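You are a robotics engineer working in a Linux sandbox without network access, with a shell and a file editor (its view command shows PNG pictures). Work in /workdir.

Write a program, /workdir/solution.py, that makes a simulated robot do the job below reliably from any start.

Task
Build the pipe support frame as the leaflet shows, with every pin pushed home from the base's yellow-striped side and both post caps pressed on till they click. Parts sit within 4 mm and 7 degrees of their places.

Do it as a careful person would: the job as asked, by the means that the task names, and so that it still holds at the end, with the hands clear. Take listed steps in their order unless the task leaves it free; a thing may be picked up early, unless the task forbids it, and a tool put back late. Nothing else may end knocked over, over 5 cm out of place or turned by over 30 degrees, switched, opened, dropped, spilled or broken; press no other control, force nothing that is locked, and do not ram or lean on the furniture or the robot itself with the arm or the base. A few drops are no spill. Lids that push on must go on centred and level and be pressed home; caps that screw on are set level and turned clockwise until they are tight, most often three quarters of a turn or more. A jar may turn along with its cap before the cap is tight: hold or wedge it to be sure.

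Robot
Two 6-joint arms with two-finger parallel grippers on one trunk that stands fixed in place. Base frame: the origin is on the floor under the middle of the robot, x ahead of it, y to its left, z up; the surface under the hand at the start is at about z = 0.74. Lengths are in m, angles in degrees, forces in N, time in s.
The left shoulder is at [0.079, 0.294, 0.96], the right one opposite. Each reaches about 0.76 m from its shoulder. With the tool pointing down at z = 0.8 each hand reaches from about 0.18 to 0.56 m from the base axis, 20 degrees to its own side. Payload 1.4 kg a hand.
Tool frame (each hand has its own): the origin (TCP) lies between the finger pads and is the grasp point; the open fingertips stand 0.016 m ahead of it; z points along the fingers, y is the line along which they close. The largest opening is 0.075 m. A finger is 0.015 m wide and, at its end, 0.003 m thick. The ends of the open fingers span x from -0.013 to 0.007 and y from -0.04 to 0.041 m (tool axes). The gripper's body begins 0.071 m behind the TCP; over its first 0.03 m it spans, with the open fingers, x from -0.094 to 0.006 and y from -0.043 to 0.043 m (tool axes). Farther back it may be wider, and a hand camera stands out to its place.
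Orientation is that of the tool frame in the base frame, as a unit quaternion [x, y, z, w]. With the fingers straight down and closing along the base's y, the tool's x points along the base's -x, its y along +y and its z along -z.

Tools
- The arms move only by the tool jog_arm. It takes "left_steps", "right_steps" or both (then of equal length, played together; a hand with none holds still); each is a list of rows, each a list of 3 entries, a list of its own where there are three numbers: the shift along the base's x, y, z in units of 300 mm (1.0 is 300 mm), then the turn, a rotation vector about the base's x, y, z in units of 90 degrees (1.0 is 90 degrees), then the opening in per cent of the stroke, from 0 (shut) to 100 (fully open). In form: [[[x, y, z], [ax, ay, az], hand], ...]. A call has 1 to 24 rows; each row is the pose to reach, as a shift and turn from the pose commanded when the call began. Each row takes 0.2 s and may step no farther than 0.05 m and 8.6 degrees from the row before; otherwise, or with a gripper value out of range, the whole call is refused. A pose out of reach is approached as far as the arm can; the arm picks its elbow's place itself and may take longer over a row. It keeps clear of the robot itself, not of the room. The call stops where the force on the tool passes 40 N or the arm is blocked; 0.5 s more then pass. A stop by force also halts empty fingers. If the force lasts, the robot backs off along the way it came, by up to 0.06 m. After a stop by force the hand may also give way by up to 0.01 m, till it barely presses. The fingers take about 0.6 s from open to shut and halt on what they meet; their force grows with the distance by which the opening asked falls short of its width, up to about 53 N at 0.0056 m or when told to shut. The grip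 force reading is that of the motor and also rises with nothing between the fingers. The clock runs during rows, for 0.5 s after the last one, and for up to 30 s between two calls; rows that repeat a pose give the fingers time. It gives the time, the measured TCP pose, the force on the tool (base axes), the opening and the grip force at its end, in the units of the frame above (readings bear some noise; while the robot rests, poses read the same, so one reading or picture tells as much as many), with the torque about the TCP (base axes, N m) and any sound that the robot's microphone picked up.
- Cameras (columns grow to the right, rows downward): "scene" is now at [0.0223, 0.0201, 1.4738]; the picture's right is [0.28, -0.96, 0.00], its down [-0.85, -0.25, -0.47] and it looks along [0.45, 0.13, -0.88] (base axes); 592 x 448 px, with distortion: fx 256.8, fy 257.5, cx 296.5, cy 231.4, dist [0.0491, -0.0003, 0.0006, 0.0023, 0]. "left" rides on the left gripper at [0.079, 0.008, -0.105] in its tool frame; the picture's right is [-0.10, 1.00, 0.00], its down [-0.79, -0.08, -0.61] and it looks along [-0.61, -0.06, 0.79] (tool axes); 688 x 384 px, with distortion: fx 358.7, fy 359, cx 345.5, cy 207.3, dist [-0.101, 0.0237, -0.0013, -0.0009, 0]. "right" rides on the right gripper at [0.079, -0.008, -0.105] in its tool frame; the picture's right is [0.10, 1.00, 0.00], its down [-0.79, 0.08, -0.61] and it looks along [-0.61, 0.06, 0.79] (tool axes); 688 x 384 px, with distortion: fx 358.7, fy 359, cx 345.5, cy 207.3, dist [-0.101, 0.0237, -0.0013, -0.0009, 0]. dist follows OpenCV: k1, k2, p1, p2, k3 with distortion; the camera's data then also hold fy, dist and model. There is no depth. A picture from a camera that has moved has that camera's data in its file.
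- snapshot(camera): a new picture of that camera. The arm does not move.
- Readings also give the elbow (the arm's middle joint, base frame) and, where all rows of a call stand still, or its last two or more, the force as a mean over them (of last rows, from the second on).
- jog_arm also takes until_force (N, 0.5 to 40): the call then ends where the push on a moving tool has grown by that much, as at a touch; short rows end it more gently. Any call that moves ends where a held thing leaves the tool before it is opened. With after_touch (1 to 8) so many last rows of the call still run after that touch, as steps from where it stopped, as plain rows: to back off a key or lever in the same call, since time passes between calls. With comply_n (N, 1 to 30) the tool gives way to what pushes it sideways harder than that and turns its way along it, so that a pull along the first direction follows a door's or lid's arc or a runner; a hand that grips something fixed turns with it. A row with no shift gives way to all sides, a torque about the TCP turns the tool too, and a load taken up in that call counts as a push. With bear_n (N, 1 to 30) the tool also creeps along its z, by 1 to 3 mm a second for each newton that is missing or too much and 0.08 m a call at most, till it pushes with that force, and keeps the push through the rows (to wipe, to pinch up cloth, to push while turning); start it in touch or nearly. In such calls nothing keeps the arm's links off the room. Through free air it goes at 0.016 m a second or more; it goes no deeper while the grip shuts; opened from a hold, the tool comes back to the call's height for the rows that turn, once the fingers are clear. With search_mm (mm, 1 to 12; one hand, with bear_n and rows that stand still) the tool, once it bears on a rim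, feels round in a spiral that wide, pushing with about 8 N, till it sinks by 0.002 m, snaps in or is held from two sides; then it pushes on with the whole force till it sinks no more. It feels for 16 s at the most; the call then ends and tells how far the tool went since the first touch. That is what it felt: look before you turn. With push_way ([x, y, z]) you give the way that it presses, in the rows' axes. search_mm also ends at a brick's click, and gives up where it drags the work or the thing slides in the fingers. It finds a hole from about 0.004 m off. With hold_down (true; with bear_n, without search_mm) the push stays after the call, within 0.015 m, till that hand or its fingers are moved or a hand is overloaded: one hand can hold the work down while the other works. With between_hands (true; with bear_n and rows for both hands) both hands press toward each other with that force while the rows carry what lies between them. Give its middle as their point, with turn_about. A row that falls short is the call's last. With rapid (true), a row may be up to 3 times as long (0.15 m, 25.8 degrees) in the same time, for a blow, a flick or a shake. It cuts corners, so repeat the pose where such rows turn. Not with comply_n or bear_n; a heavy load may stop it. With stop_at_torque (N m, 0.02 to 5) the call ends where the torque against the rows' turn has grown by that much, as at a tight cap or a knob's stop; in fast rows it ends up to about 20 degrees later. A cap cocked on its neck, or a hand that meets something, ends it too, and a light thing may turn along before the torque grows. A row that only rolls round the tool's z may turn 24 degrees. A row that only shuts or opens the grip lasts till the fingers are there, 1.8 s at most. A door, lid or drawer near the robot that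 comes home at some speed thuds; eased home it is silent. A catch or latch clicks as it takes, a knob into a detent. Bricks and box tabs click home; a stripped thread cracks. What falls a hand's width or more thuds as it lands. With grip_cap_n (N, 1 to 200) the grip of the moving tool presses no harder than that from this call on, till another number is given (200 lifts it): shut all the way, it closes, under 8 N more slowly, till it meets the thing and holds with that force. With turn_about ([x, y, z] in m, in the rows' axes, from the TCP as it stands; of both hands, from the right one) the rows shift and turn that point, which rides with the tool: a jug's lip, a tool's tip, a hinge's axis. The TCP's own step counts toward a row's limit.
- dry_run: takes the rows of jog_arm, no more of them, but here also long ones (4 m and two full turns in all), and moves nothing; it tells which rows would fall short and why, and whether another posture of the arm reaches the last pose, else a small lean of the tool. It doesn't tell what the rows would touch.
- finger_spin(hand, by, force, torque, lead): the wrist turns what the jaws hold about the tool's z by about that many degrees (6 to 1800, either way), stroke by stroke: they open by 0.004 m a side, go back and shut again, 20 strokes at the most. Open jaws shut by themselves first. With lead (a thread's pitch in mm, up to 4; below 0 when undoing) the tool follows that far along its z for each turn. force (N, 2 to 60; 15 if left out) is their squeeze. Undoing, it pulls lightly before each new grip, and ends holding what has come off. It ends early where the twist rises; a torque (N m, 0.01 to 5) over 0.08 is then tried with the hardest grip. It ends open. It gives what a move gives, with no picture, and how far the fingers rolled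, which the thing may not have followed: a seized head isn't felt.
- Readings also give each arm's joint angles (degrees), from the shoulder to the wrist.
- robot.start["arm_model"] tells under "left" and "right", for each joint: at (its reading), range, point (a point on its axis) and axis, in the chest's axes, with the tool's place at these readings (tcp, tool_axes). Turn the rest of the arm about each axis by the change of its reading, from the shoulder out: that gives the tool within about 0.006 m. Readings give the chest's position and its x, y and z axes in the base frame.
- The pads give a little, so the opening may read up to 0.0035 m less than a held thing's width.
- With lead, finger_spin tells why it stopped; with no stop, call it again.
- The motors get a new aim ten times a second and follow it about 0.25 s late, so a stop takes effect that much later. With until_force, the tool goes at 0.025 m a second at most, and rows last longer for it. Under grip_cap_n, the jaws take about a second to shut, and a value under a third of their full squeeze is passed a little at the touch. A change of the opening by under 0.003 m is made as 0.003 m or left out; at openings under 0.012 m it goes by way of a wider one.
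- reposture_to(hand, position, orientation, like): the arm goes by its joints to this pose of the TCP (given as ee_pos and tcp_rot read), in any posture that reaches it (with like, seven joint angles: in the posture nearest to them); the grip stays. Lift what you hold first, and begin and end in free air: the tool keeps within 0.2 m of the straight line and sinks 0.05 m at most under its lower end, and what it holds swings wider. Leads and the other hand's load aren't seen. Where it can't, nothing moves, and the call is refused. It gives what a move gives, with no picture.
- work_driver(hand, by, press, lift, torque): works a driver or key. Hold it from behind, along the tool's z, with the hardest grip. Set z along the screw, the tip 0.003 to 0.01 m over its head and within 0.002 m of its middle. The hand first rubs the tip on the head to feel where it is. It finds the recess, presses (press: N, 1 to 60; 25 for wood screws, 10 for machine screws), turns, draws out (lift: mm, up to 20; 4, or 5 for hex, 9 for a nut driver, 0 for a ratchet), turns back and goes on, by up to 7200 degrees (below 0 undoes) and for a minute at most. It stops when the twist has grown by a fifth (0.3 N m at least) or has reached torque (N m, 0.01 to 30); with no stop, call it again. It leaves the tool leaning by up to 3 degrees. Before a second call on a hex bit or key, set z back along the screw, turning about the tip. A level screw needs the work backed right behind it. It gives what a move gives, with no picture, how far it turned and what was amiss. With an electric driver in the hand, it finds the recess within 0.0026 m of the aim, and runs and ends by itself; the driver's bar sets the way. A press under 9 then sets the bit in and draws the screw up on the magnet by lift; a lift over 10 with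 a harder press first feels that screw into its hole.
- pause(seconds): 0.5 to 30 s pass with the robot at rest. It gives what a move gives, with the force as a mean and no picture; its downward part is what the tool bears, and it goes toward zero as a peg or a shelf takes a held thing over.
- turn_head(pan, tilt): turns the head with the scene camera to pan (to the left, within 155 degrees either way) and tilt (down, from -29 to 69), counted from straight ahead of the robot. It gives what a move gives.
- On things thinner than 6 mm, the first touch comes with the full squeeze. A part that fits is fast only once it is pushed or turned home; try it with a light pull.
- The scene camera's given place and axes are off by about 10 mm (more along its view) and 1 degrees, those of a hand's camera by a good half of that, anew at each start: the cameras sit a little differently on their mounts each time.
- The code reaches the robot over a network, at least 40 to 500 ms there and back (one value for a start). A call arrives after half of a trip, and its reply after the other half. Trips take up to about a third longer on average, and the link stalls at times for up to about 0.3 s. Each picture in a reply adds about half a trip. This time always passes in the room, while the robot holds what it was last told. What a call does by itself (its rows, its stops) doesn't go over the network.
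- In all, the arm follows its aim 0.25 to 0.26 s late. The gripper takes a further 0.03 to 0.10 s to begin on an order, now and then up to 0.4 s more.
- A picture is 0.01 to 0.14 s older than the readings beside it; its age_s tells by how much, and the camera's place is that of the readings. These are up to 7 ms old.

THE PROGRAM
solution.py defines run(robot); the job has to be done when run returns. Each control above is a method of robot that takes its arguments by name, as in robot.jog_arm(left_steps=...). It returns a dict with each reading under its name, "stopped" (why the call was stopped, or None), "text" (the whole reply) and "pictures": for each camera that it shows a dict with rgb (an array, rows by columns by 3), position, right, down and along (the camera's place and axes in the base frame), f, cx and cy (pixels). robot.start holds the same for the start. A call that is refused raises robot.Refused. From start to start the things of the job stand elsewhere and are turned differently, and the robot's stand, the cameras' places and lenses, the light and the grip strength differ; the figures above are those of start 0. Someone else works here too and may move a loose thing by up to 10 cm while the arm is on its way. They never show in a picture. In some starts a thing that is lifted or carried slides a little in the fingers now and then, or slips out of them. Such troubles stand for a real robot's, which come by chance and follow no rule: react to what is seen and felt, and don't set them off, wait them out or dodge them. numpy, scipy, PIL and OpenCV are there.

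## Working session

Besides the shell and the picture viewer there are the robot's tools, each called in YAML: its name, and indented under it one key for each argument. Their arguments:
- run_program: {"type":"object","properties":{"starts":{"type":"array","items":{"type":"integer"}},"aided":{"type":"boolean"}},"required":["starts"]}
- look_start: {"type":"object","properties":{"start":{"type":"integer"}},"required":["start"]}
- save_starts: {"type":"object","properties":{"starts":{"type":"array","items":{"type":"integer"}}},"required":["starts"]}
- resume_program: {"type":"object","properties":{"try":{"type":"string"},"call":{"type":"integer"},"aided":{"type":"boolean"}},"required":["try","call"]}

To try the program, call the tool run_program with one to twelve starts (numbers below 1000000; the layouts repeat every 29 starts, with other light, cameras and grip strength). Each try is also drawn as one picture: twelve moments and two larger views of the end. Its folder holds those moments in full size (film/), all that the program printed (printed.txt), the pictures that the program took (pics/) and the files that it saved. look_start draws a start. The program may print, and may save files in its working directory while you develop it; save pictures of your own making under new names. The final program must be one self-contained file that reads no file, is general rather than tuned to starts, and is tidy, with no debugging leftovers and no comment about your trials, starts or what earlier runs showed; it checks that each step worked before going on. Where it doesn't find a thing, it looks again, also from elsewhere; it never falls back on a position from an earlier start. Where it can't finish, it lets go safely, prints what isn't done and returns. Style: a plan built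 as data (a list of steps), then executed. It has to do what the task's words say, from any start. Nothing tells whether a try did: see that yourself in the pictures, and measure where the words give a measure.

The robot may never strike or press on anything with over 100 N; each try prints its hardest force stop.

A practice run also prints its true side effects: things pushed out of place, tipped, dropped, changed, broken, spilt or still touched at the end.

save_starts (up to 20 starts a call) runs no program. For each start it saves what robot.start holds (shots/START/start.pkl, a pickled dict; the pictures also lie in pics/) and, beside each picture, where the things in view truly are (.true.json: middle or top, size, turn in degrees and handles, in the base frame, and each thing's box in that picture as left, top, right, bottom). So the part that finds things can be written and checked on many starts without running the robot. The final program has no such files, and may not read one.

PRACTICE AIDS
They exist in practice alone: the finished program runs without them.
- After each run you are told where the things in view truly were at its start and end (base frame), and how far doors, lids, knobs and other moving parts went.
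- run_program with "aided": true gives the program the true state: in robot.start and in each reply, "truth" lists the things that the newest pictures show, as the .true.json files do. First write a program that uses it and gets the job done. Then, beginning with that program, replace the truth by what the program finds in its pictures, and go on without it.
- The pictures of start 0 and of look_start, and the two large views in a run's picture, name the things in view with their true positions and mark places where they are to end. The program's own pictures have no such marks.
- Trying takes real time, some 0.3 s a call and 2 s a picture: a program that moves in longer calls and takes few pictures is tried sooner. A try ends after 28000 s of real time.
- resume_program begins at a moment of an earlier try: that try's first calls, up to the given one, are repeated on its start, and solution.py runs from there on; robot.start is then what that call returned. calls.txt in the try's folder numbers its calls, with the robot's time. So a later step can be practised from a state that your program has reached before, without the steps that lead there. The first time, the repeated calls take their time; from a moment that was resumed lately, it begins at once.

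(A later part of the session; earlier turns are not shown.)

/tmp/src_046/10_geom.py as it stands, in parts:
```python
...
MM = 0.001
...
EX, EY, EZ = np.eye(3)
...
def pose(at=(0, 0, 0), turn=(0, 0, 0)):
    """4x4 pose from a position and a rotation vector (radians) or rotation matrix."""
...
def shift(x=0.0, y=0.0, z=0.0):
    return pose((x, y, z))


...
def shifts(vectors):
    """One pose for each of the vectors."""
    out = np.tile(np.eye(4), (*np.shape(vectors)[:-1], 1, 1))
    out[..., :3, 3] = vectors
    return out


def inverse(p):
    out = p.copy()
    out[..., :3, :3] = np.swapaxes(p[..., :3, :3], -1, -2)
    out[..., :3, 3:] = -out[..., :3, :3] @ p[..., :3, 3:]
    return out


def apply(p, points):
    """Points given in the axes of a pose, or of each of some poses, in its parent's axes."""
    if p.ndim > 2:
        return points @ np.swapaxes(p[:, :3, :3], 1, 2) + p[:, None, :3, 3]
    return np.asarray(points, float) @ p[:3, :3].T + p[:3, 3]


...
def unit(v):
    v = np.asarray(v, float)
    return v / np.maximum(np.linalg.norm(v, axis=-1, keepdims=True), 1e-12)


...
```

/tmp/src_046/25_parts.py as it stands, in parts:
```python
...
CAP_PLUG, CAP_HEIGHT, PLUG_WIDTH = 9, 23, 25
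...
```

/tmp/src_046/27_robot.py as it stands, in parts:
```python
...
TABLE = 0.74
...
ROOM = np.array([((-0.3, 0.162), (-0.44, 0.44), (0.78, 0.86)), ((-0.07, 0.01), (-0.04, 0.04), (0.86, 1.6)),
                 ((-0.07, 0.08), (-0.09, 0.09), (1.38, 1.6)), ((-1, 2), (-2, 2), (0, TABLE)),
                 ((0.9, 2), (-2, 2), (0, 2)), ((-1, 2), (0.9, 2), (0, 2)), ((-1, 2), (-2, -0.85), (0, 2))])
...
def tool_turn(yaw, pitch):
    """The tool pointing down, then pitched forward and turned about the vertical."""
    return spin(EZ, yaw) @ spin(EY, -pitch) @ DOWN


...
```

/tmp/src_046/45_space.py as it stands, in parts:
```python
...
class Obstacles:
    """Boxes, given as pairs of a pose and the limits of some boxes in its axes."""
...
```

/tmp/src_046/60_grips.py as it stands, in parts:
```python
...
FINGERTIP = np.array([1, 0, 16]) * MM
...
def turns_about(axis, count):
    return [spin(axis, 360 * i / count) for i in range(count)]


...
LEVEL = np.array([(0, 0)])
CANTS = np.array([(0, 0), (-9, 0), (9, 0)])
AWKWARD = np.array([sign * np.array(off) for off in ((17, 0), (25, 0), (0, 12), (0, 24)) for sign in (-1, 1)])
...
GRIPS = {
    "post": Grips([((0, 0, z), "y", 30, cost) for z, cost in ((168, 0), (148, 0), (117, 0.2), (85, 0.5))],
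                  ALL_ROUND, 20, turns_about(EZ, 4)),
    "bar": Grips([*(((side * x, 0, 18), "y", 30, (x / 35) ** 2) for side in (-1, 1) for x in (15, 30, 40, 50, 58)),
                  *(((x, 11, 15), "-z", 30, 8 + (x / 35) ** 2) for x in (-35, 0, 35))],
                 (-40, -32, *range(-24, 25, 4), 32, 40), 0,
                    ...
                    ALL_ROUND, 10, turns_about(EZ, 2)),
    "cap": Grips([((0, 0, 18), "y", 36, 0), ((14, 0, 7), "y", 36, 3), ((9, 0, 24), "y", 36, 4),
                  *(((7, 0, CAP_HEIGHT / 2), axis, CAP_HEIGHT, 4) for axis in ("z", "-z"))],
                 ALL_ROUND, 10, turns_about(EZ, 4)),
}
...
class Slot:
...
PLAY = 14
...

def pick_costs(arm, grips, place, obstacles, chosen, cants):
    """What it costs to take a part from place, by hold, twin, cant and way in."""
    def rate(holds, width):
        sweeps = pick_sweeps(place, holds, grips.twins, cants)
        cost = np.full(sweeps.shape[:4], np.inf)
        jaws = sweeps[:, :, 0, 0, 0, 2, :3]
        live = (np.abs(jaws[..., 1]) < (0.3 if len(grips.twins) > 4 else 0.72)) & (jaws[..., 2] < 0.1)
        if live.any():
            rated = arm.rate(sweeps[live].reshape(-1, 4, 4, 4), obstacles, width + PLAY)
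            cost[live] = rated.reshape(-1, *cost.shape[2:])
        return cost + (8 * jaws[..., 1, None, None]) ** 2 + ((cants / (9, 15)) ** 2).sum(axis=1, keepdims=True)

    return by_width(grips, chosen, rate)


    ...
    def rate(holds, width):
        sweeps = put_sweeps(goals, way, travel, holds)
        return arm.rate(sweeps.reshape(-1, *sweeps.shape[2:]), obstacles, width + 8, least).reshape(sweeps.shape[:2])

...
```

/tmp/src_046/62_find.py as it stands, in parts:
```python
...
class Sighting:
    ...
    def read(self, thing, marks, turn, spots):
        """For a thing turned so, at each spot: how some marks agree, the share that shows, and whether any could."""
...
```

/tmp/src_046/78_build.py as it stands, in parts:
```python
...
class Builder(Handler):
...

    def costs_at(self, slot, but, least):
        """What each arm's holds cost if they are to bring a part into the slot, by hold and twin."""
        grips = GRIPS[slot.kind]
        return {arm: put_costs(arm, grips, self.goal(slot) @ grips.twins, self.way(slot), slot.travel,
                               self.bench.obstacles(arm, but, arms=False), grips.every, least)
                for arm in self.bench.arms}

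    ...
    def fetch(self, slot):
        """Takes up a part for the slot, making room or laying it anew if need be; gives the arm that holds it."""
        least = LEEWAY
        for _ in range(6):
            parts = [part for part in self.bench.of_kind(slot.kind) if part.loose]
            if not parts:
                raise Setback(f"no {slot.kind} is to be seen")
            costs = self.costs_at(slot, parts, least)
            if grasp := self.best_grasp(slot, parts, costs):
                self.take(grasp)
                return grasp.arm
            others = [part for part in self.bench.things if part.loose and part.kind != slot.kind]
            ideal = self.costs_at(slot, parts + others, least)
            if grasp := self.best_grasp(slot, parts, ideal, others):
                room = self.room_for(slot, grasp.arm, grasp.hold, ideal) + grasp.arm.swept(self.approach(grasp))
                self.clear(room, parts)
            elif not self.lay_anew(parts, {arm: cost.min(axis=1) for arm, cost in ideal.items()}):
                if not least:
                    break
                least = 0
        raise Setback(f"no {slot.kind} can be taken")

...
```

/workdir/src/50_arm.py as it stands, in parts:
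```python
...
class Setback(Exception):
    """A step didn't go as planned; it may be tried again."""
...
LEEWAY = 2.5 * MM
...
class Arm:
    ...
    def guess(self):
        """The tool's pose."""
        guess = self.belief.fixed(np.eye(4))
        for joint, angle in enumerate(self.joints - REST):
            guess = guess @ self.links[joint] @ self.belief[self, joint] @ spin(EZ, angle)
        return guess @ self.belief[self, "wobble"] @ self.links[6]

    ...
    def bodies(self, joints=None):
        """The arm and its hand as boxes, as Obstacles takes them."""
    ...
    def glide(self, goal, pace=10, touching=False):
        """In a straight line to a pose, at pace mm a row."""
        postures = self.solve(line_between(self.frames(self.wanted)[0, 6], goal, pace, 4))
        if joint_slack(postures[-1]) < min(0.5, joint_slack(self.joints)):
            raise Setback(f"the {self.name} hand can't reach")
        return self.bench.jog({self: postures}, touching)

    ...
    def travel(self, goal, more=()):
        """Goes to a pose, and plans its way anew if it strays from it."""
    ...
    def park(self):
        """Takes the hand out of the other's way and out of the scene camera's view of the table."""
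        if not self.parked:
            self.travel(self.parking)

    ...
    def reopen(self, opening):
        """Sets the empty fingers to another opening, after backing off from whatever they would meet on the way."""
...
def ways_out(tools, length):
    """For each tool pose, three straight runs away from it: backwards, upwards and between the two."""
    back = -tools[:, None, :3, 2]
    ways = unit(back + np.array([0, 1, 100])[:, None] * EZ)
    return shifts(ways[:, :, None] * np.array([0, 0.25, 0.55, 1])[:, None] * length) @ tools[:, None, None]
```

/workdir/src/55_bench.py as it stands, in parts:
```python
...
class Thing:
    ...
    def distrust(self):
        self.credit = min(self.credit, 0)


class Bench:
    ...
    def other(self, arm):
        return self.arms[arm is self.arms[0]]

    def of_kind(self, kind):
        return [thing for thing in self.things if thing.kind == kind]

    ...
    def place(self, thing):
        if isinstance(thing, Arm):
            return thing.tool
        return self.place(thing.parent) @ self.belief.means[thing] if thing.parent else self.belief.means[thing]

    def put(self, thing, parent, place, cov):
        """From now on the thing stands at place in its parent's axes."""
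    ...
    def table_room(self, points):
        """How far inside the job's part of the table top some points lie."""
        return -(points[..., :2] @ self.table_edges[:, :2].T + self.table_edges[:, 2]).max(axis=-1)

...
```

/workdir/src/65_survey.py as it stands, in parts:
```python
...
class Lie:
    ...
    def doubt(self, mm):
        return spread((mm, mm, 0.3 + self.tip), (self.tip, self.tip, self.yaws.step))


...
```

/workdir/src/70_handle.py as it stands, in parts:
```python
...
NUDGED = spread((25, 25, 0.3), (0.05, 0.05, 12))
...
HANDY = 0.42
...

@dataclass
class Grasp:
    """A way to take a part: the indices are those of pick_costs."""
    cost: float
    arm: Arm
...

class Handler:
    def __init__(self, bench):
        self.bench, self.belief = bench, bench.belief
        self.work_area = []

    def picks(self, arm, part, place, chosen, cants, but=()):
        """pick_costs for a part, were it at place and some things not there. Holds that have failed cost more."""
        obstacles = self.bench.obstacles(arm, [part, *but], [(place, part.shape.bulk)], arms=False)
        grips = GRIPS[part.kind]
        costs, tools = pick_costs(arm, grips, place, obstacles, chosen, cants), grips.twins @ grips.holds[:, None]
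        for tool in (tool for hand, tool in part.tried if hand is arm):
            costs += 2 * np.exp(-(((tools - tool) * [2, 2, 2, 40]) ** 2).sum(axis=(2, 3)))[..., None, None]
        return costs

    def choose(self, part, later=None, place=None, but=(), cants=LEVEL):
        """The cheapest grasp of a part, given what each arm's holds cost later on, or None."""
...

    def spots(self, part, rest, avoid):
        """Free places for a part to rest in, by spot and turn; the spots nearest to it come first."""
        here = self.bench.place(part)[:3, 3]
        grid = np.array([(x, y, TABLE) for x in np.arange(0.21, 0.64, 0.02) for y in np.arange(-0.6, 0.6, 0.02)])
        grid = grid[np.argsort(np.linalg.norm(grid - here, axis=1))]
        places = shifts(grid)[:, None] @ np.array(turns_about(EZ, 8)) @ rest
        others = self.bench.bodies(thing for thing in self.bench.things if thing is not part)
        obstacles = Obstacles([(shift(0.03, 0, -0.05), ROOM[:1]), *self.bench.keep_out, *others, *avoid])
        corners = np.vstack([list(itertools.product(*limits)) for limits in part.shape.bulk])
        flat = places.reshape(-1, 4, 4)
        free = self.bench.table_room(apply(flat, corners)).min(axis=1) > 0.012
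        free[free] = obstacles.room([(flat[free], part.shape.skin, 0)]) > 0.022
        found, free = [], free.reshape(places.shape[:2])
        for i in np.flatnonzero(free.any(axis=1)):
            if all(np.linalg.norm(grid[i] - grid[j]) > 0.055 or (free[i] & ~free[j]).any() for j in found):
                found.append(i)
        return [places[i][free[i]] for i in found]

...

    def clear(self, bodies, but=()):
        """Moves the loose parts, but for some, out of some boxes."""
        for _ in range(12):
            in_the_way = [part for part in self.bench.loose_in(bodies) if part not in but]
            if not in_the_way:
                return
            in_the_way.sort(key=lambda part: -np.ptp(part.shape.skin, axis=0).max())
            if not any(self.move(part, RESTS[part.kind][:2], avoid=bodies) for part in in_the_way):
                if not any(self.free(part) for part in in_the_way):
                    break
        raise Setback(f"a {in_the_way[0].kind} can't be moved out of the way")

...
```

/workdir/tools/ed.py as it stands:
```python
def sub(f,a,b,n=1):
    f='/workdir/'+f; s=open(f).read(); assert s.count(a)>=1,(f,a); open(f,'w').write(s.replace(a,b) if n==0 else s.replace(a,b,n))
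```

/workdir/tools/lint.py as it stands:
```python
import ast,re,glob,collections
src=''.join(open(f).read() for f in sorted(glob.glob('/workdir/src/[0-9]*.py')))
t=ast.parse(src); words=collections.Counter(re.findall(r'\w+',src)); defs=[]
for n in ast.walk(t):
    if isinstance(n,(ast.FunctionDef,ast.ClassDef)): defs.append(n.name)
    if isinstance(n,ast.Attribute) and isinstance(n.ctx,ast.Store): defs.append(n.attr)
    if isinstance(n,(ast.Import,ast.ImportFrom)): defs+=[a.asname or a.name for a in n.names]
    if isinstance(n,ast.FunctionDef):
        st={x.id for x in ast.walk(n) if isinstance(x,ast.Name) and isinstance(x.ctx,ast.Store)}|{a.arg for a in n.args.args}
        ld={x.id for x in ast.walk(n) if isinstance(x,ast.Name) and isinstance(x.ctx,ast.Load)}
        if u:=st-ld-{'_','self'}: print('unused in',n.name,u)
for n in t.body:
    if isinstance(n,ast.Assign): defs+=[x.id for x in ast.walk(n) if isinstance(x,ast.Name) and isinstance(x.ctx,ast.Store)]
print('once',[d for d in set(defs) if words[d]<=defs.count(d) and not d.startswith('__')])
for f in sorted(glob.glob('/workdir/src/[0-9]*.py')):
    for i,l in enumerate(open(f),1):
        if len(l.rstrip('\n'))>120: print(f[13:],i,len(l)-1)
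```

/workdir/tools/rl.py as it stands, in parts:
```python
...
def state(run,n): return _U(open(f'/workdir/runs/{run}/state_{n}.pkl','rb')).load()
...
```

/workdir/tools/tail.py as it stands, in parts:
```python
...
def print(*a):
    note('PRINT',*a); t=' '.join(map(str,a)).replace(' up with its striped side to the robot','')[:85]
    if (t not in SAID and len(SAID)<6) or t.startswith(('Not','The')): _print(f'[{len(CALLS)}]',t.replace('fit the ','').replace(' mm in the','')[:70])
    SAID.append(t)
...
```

View /workdir/view/a.png

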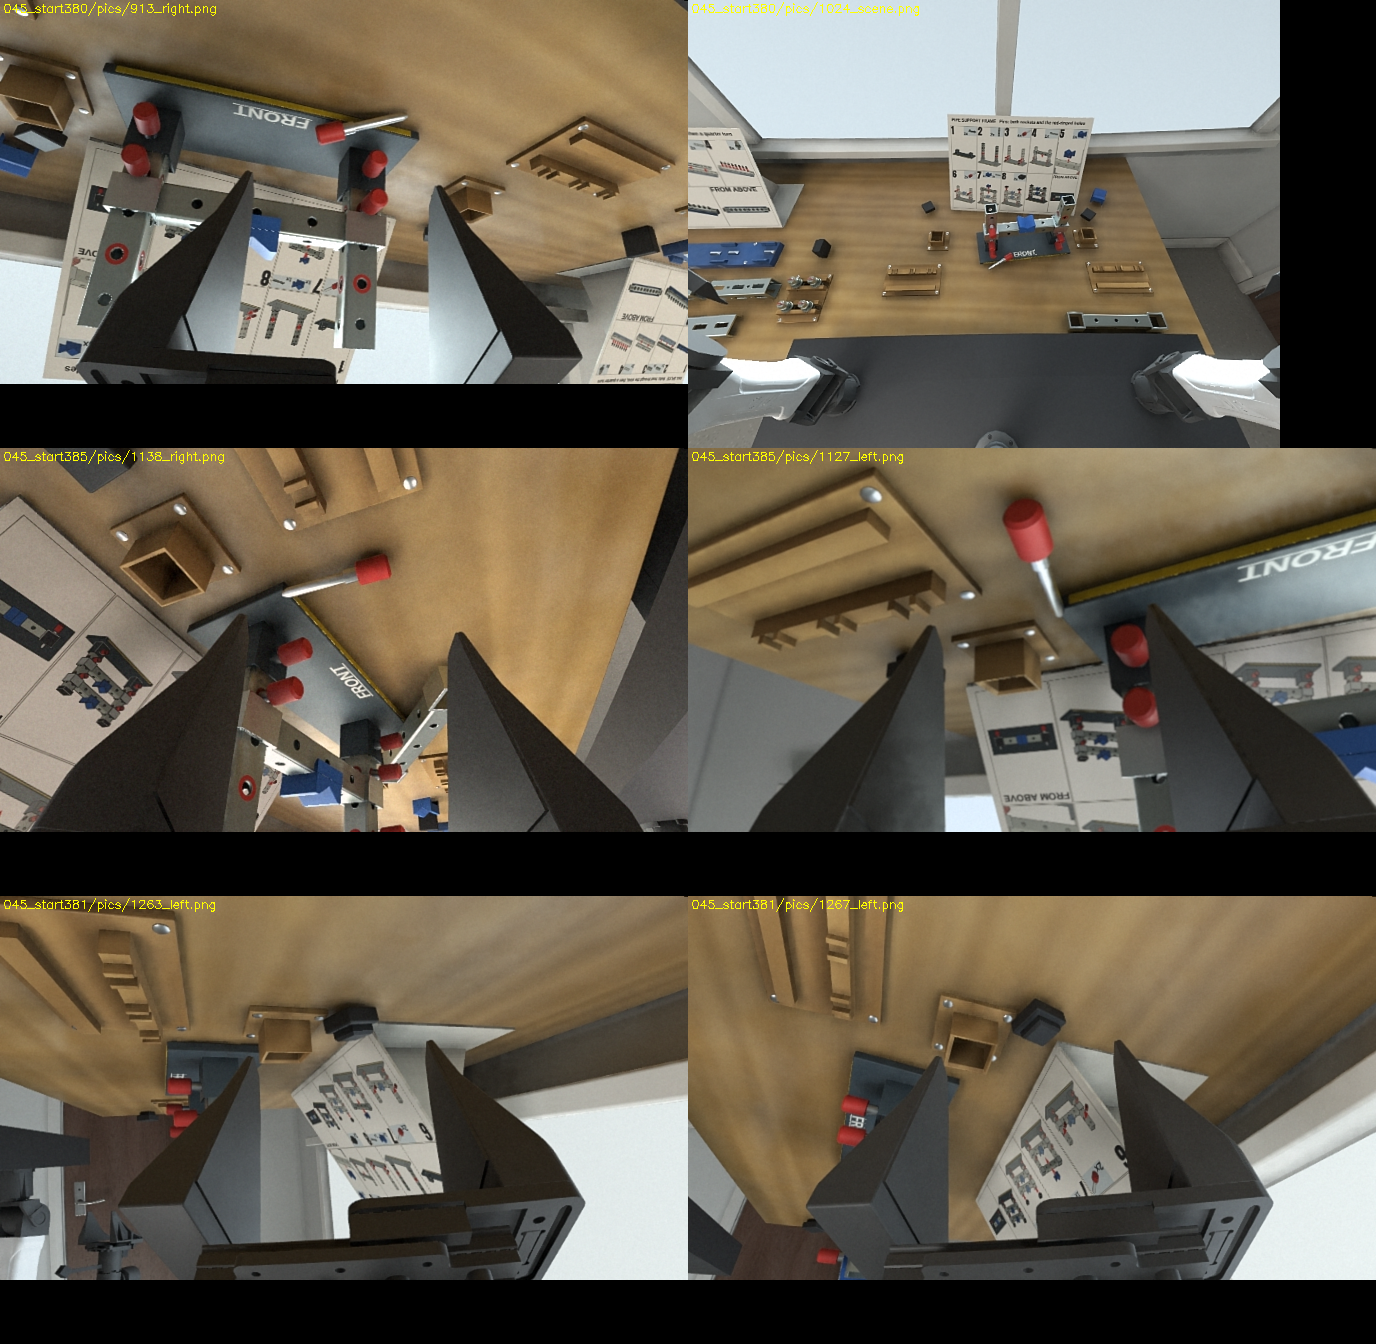

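```bash
cd /workdir && cat > /tmp/w.py <<'E'
exec(open('tools/rl.py').read())
np.set_printoptions(precision=3,suppress=True)
def why(run,n,kind):
    b,loc=state(run,n); bench=b.bench
    for t in bench.of_kind(kind):
        if t.loose:
            P=bench.place(t); print(run,kind,P[:3,3],'x',P[:3,0],'z',P[:3,2],'low',(apply(P,t.shape.skin)[:,2].min()-TABLE)/MM,t.credit,np.sqrt(np.diag(bench.belief.doubt(bench.guess(t))))[:3]/MM)
            for name,c in (('level',LEVEL),('cants',CANTS),('awk',AWKWARD)):
                g=b.choose(t,cants=c); print('  ',name,g and (g.arm.name,g.cost,g.hold))
            for dz in (1,2,4):
                g=b.choose(t,place=shift(z=dz*MM)@P); print('   up',dz,g and (g.arm.name,round(g.cost,1),g.hold))
            for k in ('base','holder','leaflet','rack','pin','post','bar'):
                g=b.choose(t,but=bench.of_kind(k)); print('   without',k,g and (g.arm.name,round(g.cost,1),g.hold))
why('045_start385',1078,'pin'); why('045_start380',963,'pin'); why('045_start381',1313,'cap')
E
tools/py /tmp/w.py; tools/n 045_start381 1206 1313 | grep -E "search|PRINT|peer|take|set_down|drag|review" | cut -c1-170 | head -20; grep -a "truly, at the end" -r runs/045_start381/*.txt | head -2
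```

```text
045_start385 pin [ 0.367 -0.193  0.75 ] x [ 0.993 -0.08   0.084] z [-0.084 -0.004  0.996] low -1.7681062456886831 1 [1.03  1.381 1.308]
   level None
   cants None
   awk ('right', np.float64(6.845183975845725), np.int64(29))
   up 1 ('right', np.float64(3.9), np.int64(29))
   up 2 ('right', np.float64(3.2), np.int64(29))
   up 4 ('right', np.float64(2.0), np.int64(29))
   without base None
   without holder None
   without leaflet None
   without rack None
   without pin ('right', np.float64(4.2), np.int64(28))
   without post None
   without bar None
045_start380 pin [ 0.375 -0.041  0.755] x [-0.423  0.856 -0.296] z [-0.121  0.27   0.955] low -1.5351852166997082 1 [0.805 2.026 1.32 ]
   level None
   cants ('right', np.float64(3.97244345344291), np.int64(5))
   awk ('right', np.float64(3.298800247212178), np.int64(43))
   up 1 None
   up 2 None
   up 4 None
   without base None
   without holder None
   without leaflet None
   without rack None
   without pin ('right', np.float64(2.3), np.int64(2))
   without post None
   without bar None
045_start381 cap [0.571 0.307 0.763] x [ 0.943 -0.333 -0.   ] z [-0.  0. -1.] low 0.17057159499400676 1 [1.116 1.258 0.564]
   level None
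   cants None
   awk None
   up 1 None
   up 2 None
   up 4 None
   without base None
   without holder ('left', np.float64(5.8), np.int64(69))
   without leaflet None
   without rack None
   without pin None
   without post None
   without bar None
[1206]   search 1206 cap old none [0.568, 0.308, 0.775] y-120 t180 n165 sup 0.74 sur 4 col 0.86 sh 0.93 no | [0.568, 0.308, 0.775] y60 t180 n165 sup 0.74 sur 4 col 0.86 s
[1206]   review cap [0.564, 0.3, 0.74] -2 -> -3 [0.76 0.66]
[1206]   search 1206 cap new none [0.564, 0.312, 0.775] y150 t180 n166 sup 0.73 sur 7 col 0.85 sh 0.82 no | [0.564, 0.312, 0.775] y-30 t180 n165 sup 0.73 sur 8 col 0.85 s
[1206] peer_at cap [0.564, 0.3, 0.74]
[1208]   search 1208 cap new FOUND c1 [0.564, 0.316, 0.752] y75 t0 n155 sup 0.82 sur 5 col 0.96 sh 0.79 no | [0.564, 0.316, 0.752] y165 t0 n155 sup 0.82 sur 5 col 0.96 sh
[1208] take left cap cost 1.5 hold 19 [ 0.  0. 18.] lean 20 twin 1 cant 0 way 0
[1212] PRINT fit the cap on the left post: a cap stands on its head
[1219] take right cap cost 0.7 hold 17 [ 0.  0. 18.] lean 0 twin 3 cant 0 way 0
[1234] set_down cap [0.29, -0.32, 0.74]
[1246] take left cap cost 2.5 hold 22 [ 0.  0. 18.] lean 50 twin 3 cant 0 way 0
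[1313] drag_out cap
[1313]   drag_out -> False [0.571, 0.307, 0.763]
[1313] drag_out cap
[1313]   drag_out -> False [0.571, 0.307, 0.763]
[1313] PRINT fit the cap on the right post: no cap can be taken
```

```bash
cd /workdir && sed -n '/^def tool_turn/,/^def /p;/^def shifts/,/^def /p' src/10_geom.py; sed -n 1,45p src/27_robot.py; cat tools/flip.py; cat tools/ed.py; cat tools/res.py
```

```text
def shifts(vectors):
    """One pose for each of the vectors."""
    out = np.tile(np.eye(4), (*np.shape(vectors)[:-1], 1, 1))
    out[..., :3, 3] = vectors
    return out


def inverse(p):


# ---------------------------------------------------------------- the robot's build (mm)

TABLE = 0.74
STROKE = 75
DOWN = spin(EY, 180)
REST = np.array([0, 0, 90, 0, 90, 0])
JOINT_LOW = np.array([-120, -60, 22, -88, 15, -118])
JOINT_HIGH = np.array([120, 118, 175, 88, 165, 118])
STRETCHED = 36
LEVERS = np.array([0.45, 0.45, 0.38, 0.28, 0.2, 0.14]) * DEG
STIFFNESS = np.array([4.7, 6, 6, 0.3, 0.3, 0.3])
FREE_LAG = np.array([0.5, 0.8, 1, 2.2, 2.2, 1.2])
MOUNTS = {"left": pose(np.array([79.25, 7.56, -105.39]) * MM, np.array([-28.46, -31.33, 91.77]) * DEG),
          "right": pose(np.array([79.25, -7.71, -103.74]) * MM, np.array([-30.57, -27.7, 81.12]) * DEG)}
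FINGER_PROFILE = ((7, 16), (-3, 16), (-55, -30), (-94, -38), (-94, -56), (7, -56))
GRIPPER_BODY = (-94, 7), (-44, 44), (-88, -55)
# Limbs as (joint that carries it, end, end, radius), with the arm at rest and its shoulder on y = 0.
LIMBS = ((1, (80, 0, 1000), (80, 0, 1224), 50), (2, (80, 0, 1224), (140, 0, 1284), 50),
         (2, (140, 0, 1284), (325, 0, 1284), 42), (3, (325, 0, 1290), (399, 0, 1345), 38),
         (4, (395, 0, 1284), (420, 0, 1284), 36), (5, (420, 0, 1284), (462, 0, 1284), 30),
         (5, (452, 0, 1250), (452, 0, 1175), 11), (5, (460, -6, 1161), (460, 6, 1161), 16),
         (5, (441, -8, 1154), (441, 8, 1154), 17))
UPPER_ARM = np.array([((32, 128), (-38, 38), (930, 1224))]) * MM
# The robot's stand, its camera pole, the table top and the room's bounds, in m.
ROOM = np.array([((-0.3, 0.162), (-0.44, 0.44), (0.78, 0.86)), ((-0.07, 0.01), (-0.04, 0.04), (0.86, 1.6)),
                 ((-0.07, 0.08), (-0.09, 0.09), (1.38, 1.6)), ((-1, 2), (-2, 2), (0, TABLE)),
                 ((0.9, 2), (-2, 2), (0, 2)), ((-1, 2), (0.9, 2), (0, 2)), ((-1, 2), (-2, -0.85), (0, 2))])
SHOULDERS = np.array([((-0.02, 0.108), (y - 0.06, y + 0.06), (0.86, 0.96)) for y in (-0.3, 0.3)])
STAND = box(*ROOM[0] / MM)


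def tool_turn(yaw, pitch):
    """The tool pointing down, then pitched forward and turned about the vertical."""
    return spin(EZ, yaw) @ spin(EY, -pitch) @ DOWN


def rest_frames(side):
    """The six joints' frames (z along the axis) and the tool's, with the arm at rest; side is 1 for the left."""
    points = (60, 960), (80, 960), (80, 1224), (325, 1284), (399, 1284), (399, 1284), (565.3, 1240)
    turns = (EX, 90 + 90 * side), *[(EX, -90)] * 3, (EX, 90 - 90 * side), (EY, -90 * side), (EY, 90)
    return np.array([shift(x * MM, 0.3 * side, z * MM) @ spin(*turn) for (x, z), turn in zip(points, turns)])


import sys; sys.path.insert(0,'tools')
from scn import *
rng=np.random.default_rng(int(sys.argv[1])); kind=sys.argv[2]
def trial(rest):
    B,_=state('031_start321',975); b=B.bench
    for a in b.arms:
        if a.load: b.lose(a.load)
        a.joints=a.command=a.solve(a.parking); a.width=75
    slot=[s for s in B.slots if s.kind==kind][-1]; i=B.slots.index(slot)
    for s in B.slots[i:]:
        if s.part: b.lose(s.part); s.part=None
    while True:
        P=shift(rng.uniform(.22,.68),rng.uniform(-.5,.42),TABLE)@spin(EZ,rng.uniform(0,360))@RESTS[kind][rest]
        part=Thing(kind)
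        if b.obstacles().room([(P[None]@shift(z=0),part.shape.skin[apply(P,part.shape.skin)[:,2]>TABLE+.012],0)])[0]>0.011: break
    b.put(part,None,P,spread(1,1)); log=[]
    def take(g): log.append(f'{g.arm.name[0]}{g.hold}'); B.g=g
    def set_down(arm,place): b.put(part,None,place,spread(1,1)); log.append('t%.0f'%np.degrees(np.arccos(place[2,2].clip(-1,1))))
    B.take=take; B.set_down=set_down; B.close_on=lambda g:log.append('drag'); b.look=lambda *a:None
    for a in b.arms: a.glide=a.set_grip=lambda *a,**k:None; a.withdraw=lambda:None
    t=time.time()
    try: B.fetch(slot)
    except Setback as e: log.append('FAIL '+str(e))
    print(kind,rest,(P[:2,3]*1000).round(),*log,'%.0fs'%(time.time()-t),flush=True)
for rest in range(1,len(RESTS[kind])):
    for k in range(8): trial(rest)
def sub(f,a,b,n=1):
    f='/workdir/'+f; s=open(f).read(); assert s.count(a)>=1,(f,a); open(f,'w').write(s.replace(a,b) if n==0 else s.replace(a,b,n))

# ---- resume from a dumped state: RES=(run, n) set in a file after this one
class _U(pickle.Unpickler):
    def persistent_load(s,i):
        if i.startswith('S:'): return SHAPES[i[2:]]
        if i.startswith('C:'): return globals()[i[2:]]
        return (lambda p:np.ones(p.shape[:-1],bool)) if i=='lambda' else None
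def revive(robot):
    builder,_=_U(open(f'/workdir/runs/{RES[0]}/state_{RES[1]}.pkl','rb')).load()
    bench=builder.bench; bench.robot=robot; BENCH.append(bench); BUILDER.append(builder)
    import json
    sv=Surveyor(bench)
    for c,arm in (('scene',None),('left',bench.arms[0]),('right',bench.arms[1])):
        d=__import__('glob').glob(f'/workdir/runs/*_{RES[0].split("_")[1]}/pics/000_{c}.json'); d=sorted(d)[0][:-5]
        sv.casts[arm]=colour_cast(Picture(dict(json.load(open(d+'.json')),rgb=cv2.imread(d+'.png')[...,::-1]),arm))
    return builder,sv
def go_on(robot):
    builder,sv=revive(robot); plan=make_plan(builder,sv); setbacks=(Setback,robot.Refused)
    first=next((5+i for i,s in enumerate(builder.slots) if not s.part),5+len(builder.slots))
    builder.let_go(); sv.look_round()
    for index,step in enumerate(plan[first:RES[2] if len(RES)>2 else None],first):
        if not attempt(step,setbacks):
            attempt(plan[-1],setbacks); print('Not done: '+step.name); return
    print('The frame is built.')
_run=go_on
```

```bash
cd /workdir && tools/py - <<'E'
import sys; sys.path.insert(0,'tools')
from ed import sub
sub('src/60_grips.py',"def pick_costs(arm, grips, place, obstacles, chosen, cants):","def pick_costs(arm, grips, place, obstacles, chosen, cants, least):")
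sub('src/60_grips.py',"obstacles, width + PLAY)","obstacles, width + PLAY, least)")
sub('src/60_grips.py',"""((9, 0, 24), "y", 36, 4),
""","""((9, 0, 24), "y", 36, 4),
                  ((0, 0, -3.5), "y", PLUG_WIDTH, 6),
""")
sub('src/70_handle.py',"""        self.work_area = []
""","""        self.work_area, self.tight = [], False
""")
sub('src/70_handle.py',"""class Handler:
    def __init__""","""class Handler:
    \"\"\"Handles loose parts. While it is `tight` it makes do with less leeway round the hands.\"\"\"

    def __init__""")
sub('src/70_handle.py',"""        grips = GRIPS[part.kind]
        costs, tools = pick_costs(arm, grips, place, obstacles, chosen, cants), grips.twins @ grips.holds[:, None]
""","""        grips = GRIPS[part.kind]
        costs = pick_costs(arm, grips, place, obstacles, chosen, cants, MM if self.tight else LEEWAY)
        tools = grips.twins @ grips.holds[:, None]
""")
sub('src/70_handle.py',"""    def spots(self, part, rest, avoid):
""","""    def elbow_room(self, part, places, avoid=()):
        \"\"\"How far a part at some places would be from other things and boxes, the stand and the table's edges.\"\"\"
        others = self.bench.bodies(thing for thing in self.bench.things if thing is not part)
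        obstacles = Obstacles([(shift(0.03, 0, -0.05), ROOM[:1]), *self.bench.keep_out, *others, *avoid])
        corners = np.vstack([list(itertools.product(*limits)) for limits in part.shape.bulk])
        flat = places.reshape(-1, 4, 4)
        room = self.bench.table_room(apply(flat, corners)).min(axis=1) + 0.01
        room[room > 0] = np.minimum(room[room > 0], obstacles.room([(flat[room > 0], part.shape.skin, 0)]))
        return room.reshape(places.shape[:-2])

    def spots(self, part, rest, avoid):
""")
sub('src/70_handle.py',"""        others = self.bench.bodies(thing for thing in self.bench.things if thing is not part)
        obstacles = Obstacles([(shift(0.03, 0, -0.05), ROOM[:1]), *self.bench.keep_out, *others, *avoid])
        corners = np.vstack([list(itertools.product(*limits)) for limits in part.shape.bulk])
        flat = places.reshape(-1, 4, 4)
        free = self.bench.table_room(apply(flat, corners)).min(axis=1) > 0.012
        free[free] = obstacles.room([(flat[free], part.shape.skin, 0)]) > 0.022
        found, free = [], free.reshape(places.shape[:2])
""","""        found, free = [], self.elbow_room(part, places, avoid) > 0.022
""")
sub('src/70_handle.py',"""

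@dataclass
class Grasp:""","""SHOVE = 0.036
SHOVE_WAYS = np.array(turns_about(EZ, 16))[:, :3, 0]
SHOVE_TOOLS = np.array([tool_turn(yaw, lean) @ pose(-FINGERTIP)
                        for yaw in range(-150, 181, 30) for lean in (-20, 0, 25, 50)])


@dataclass
class Grasp:""")
sub('src/70_handle.py',"""    def clear(self, bodies, but=()):
""","""    def shoves(self, part):
        \"\"\"The ways to shove a part towards more room: each one's cost, its arm, and the tool's poses from its end back.\"\"\"
        place = self.bench.place(part)
        middle, skin = apply(place, part.shape.bulk[0].mean(axis=1)), apply(place, part.shape.skin)
        top = min(skin[np.linalg.norm((skin - middle)[:, :2], axis=1) < 0.03, 2].max(), TABLE + 0.035)
        ahead = shifts(SHOVE * SHOVE_WAYS[:, None] * np.array([0, 0.5, 1, 2])[:, None]) @ place
        rooms = self.elbow_room(part, ahead)
        merits = (rooms - 0.3 * np.abs(ahead[..., 0, 3] - HANDY)) @ [-3, 1, 1, 1]
        good = (merits > 5 * MM) & (rooms[:, 1:3].min(axis=1) > min(rooms[0, 0], 0) - 2 * MM)
        for way, merit, arm in ((*pair, arm) for pair in zip(SHOVE_WAYS[good], merits[good]) for arm in self.bench.arms):
            for behind, below in itertools.product((0.018, 0.024, 0.03, 0.038), (0.005, 0.012)):
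                tools = pose((*(middle - behind * way)[:2], top - below)) @ SHOVE_TOOLS
                runs = ways_out(tools, 0.04)[:, 0]
                strokes = shifts(way * np.linspace(behind + SHOVE / 2, 0.01, 3)[:, None]) @ tools[:, None]
                costs = (arm.rate(runs, self.bench.obstacles(arm, arms=False), 0)
                         + arm.rate(strokes, self.bench.obstacles(arm, [part], arms=False), 0))
                best = costs.argmin()
                if np.isfinite(costs[best]):
                    yield costs[best] + 50 * (behind - merit - below), arm, strokes[best, 0], *runs[best, ::3]

    def shove_out(self, parts):
        \"\"\"With the shut fingertips, shoves one of some parts out of a spot where no hand can take it.\"\"\"
        for part in parts:
            shoves = [] if self.choose(part) else self.shoves(part)
            if best := min(shoves, key=lambda shove: shove[0], default=None):
                _, arm, end, start, hover = best
                self.bench.other(arm).park()
                arm.reopen(0)
                arm.travel(hover)
                arm.retreat = hover
                arm.glide(start, 4)
                arm.glide(end, 4, touching=True)
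                self.bench.put(part, None, pose(SHOVE * unit((end - start)[:3, 3])) @ self.bench.place(part), NUDGED)
                part.distrust()
                arm.retreat = end @ inverse(start) @ hover
                return

    def clear(self, bodies, but=()):
""")
sub('src/70_handle.py',"""        raise Setback(f"a {in_the_way[0].kind} can't be moved""","""        self.shove_out(in_the_way)
        raise Setback(f"a {in_the_way[0].kind} can't be moved""")
sub('src/78_build.py',"""    def costs_at(self, slot, but, least):
        \"\"\"What each arm's holds cost if they are to bring a part into the slot, by hold and twin.\"\"\"
        grips = GRIPS[slot.kind]
""","""    def costs_at(self, slot, but):
        \"\"\"What each arm's holds cost if they are to bring a part into the slot, by hold and twin.\"\"\"
        grips, least = GRIPS[slot.kind], 0 if self.tight else LEEWAY
""")
sub('src/78_build.py',"""        least = LEEWAY
        for _ in range(6):""","""        self.tight = False
        for _ in range(6):""")
sub('src/78_build.py',"self.costs_at(slot, parts, least)","self.costs_at(slot, parts)")
sub('src/78_build.py',"self.costs_at(slot, parts + others, least)","self.costs_at(slot, parts + others)")
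sub('src/78_build.py',"""                if not least:
                    break
                least = 0
""","""                if self.tight:
                    self.shove_out(parts)
                    break
                self.tight = True
""")
E
cat tools/dev.py tools/scn.py | head -60; grep -n "def apply" -A6 src/10_geom.py
```

```text
import glob,sys,os
sys.path.insert(0,'/workdir/tools')
import lg, kin
from mont import mont
for _f in sorted(glob.glob('/workdir/src/[0-8]*.py')): exec(compile(open(_f).read(),_f,'exec'))
np.set_printoptions(precision=2,suppress=True,linewidth=170)
def tpose(t):
    z={'frame pin':t['centre'][2]}.get(t['name'],t['foot_top_z'][0])
    return pose((*t['centre'][:2],z),EZ*t['yaw']*DEG)
def draw(pic,items,scale=3,crop=True,pad=25,size=None,flip=True):
    im=cv2.resize(pic.rgb[:,:,::-1],None,fx=scale,fy=scale,interpolation=cv2.INTER_CUBIC)
    im=(255*(im/255.)**0.8).astype(np.uint8); allp=[]
    for k,(shape,place) in enumerate(items):
        o=Outline(pic,shape,place); allp.append(o.pixels)
        for p in o.pixels: cv2.circle(im,tuple(int(round(v)) for v in ((p+.5)*scale-.5)*8),8 if scale>=2 else 4,[(0,255,0),(255,0,255),(0,255,255),(255,255,0)][k%4],-1,cv2.LINE_AA,3)
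    A=np.vstack(allp) if allp else []
    if crop and len(A):
        lo=np.maximum(A.min(0)-pad,0)*scale; hi=(A.max(0)+pad)*scale
        im=im[int(lo[1]):int(hi[1]),int(lo[0]):int(hi[0])]
    if size: 
        s=min(size[0]/im.shape[1],size[1]/im.shape[0]); im=cv2.resize(im,None,fx=s,fy=s,interpolation=cv2.INTER_AREA)
    return im[::-1,::-1].copy() if flip else im
def mmdeg(s): return np.r_[s[:3]/MM,s[3:]/DEG]
from rl import *
import json,time
KIND={'frame base':'base','frame post':'post','frame crossbar':'bar','frame pin':'pin','pipe cradle':'cradle','post cap':'cap'}
class FakeRobot:
    class Refused(Exception): pass
    def __init__(s,n): s.start=pickle.load(open(f'/workdir/shots/{n}/start.pkl','rb'))
def true_pose(t):
    k=KIND[t['name']]; h={'pin':0,'base':.0285,'post':.095,'bar':.015,'cradle':.015,'cap':.0115}[k]
    P=pose(t['centre'])@spin(EZ,t['yaw'])
    if k=='pin': return P@spin(EZ,90)@spin(EY,t['tilt']-90)
    return P@spin(EX,t['tilt'])@shift(z=-h)
def scene(n):
    b=Bench(FakeRobot(n)); b.caution=1; T={}
    for a in b.arms: a.joints=a.command=a.solve(a.parking)
    for f in glob.glob(f'/workdir/shots/{n}/pics/*.true.json'):
        J=json.load(open(f)); J=J if isinstance(J,list) else J.get('things',J)
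        for t in J: T[(t['name'],tuple(np.round(t.get('centre',[0]),2)))]=t
    for t in T.values():
        if t['name'] in KIND: b.put(Thing(KIND[t['name']]),None,true_pose(t),spread(1,1))
        if t['name']=='leaflet' and t['centre'][1]<.45: b.put(Thing('leaflet'),None,pose((*t['centre'][:2],TABLE),EZ*(t['yaw']+90)*DEG)@shift(-0.0965)@spin(EY,LEAFLET_LEAN),spread(5,1))
    P=np.array([b.place(p)[:3,3] for p in b.of_kind('pin')]); c0=np.median(P[P[:,1]<0],axis=0)*[1,1,0]+[0,.3,TABLE]
    for s in(1,-1):
        c=c0+[0,.3*s,0]
        b.put(Thing('rack'),None,pose(c),spread(1,1)); b.put(Thing('holder'),None,pose(c+[0.13,-s*0.066,0]),spread(1,1))
    b.table_edges=np.array([(-1,0,max(.196,c0[0]-.22)),(0,-1,c0[1]-.45),(1,0,-.84)]); Surveyor(b).fence_off()
    return Builder(b,leaflet_slots())
59:def apply(p, points):
60-    """Points given in the axes of a pose, or of each of some poses, in its parent's axes."""
61-    if p.ndim > 2:
62-        return points @ np.swapaxes(p[:, :3, :3], 1, 2) + p[:, None, :3, 3]
63-    return np.asarray(points, float) @ p[:3, :3].T + p[:3, 3]
64-
65-
```

```bash
cd /workdir; ls; ls src tools; wc -l src/*; tools/py tools/lint.py
```

```text
pics
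runs
shots
solution.py
src
start0
tools
view
src:
10_geom.py
20_shape.py
25_parts.py
27_robot.py
30_fit.py
40_belief.py
45_space.py
50_arm.py
55_bench.py
60_grips.py
62_find.py
65_survey.py
70_handle.py
75_base.py
78_build.py
85_plan.py

tools:
aided.py
build.sh
cal1.py
cal2.py
cal3.py
crop.py
dev.py
dims.py
dims2.py
dims3.py
dims4.py
drop.py
dry.py
dv
ed.py
explib.py
fetch.py
fing.py
flip.py
jl.py
kin.py
lay.py
lg.py
lint.py
mc.py
mk.sh
mont.py
n
old_70_build.txt
py
res.py
rl.py
rp.py
scn.py
show.py
sim.py
stiff.py
sv.py
svlog.py
svonly.py
svrep.py
t1.py
t2.py
t3.py
t4.py
tail.py
top.py
   126 src/10_geom.py
   134 src/20_shape.py
   177 src/25_parts.py
   117 src/27_robot.py
   183 src/30_fit.py
    74 src/40_belief.py
    91 src/45_space.py
   287 src/50_arm.py
   263 src/55_bench.py
   186 src/60_grips.py
   223 src/62_find.py
   300 src/65_survey.py
   366 src/70_handle.py
   169 src/75_base.py
   380 src/78_build.py
    46 src/85_plan.py
  3122 total
once []
70_handle.py 277 123
70_handle.py 285 121
```

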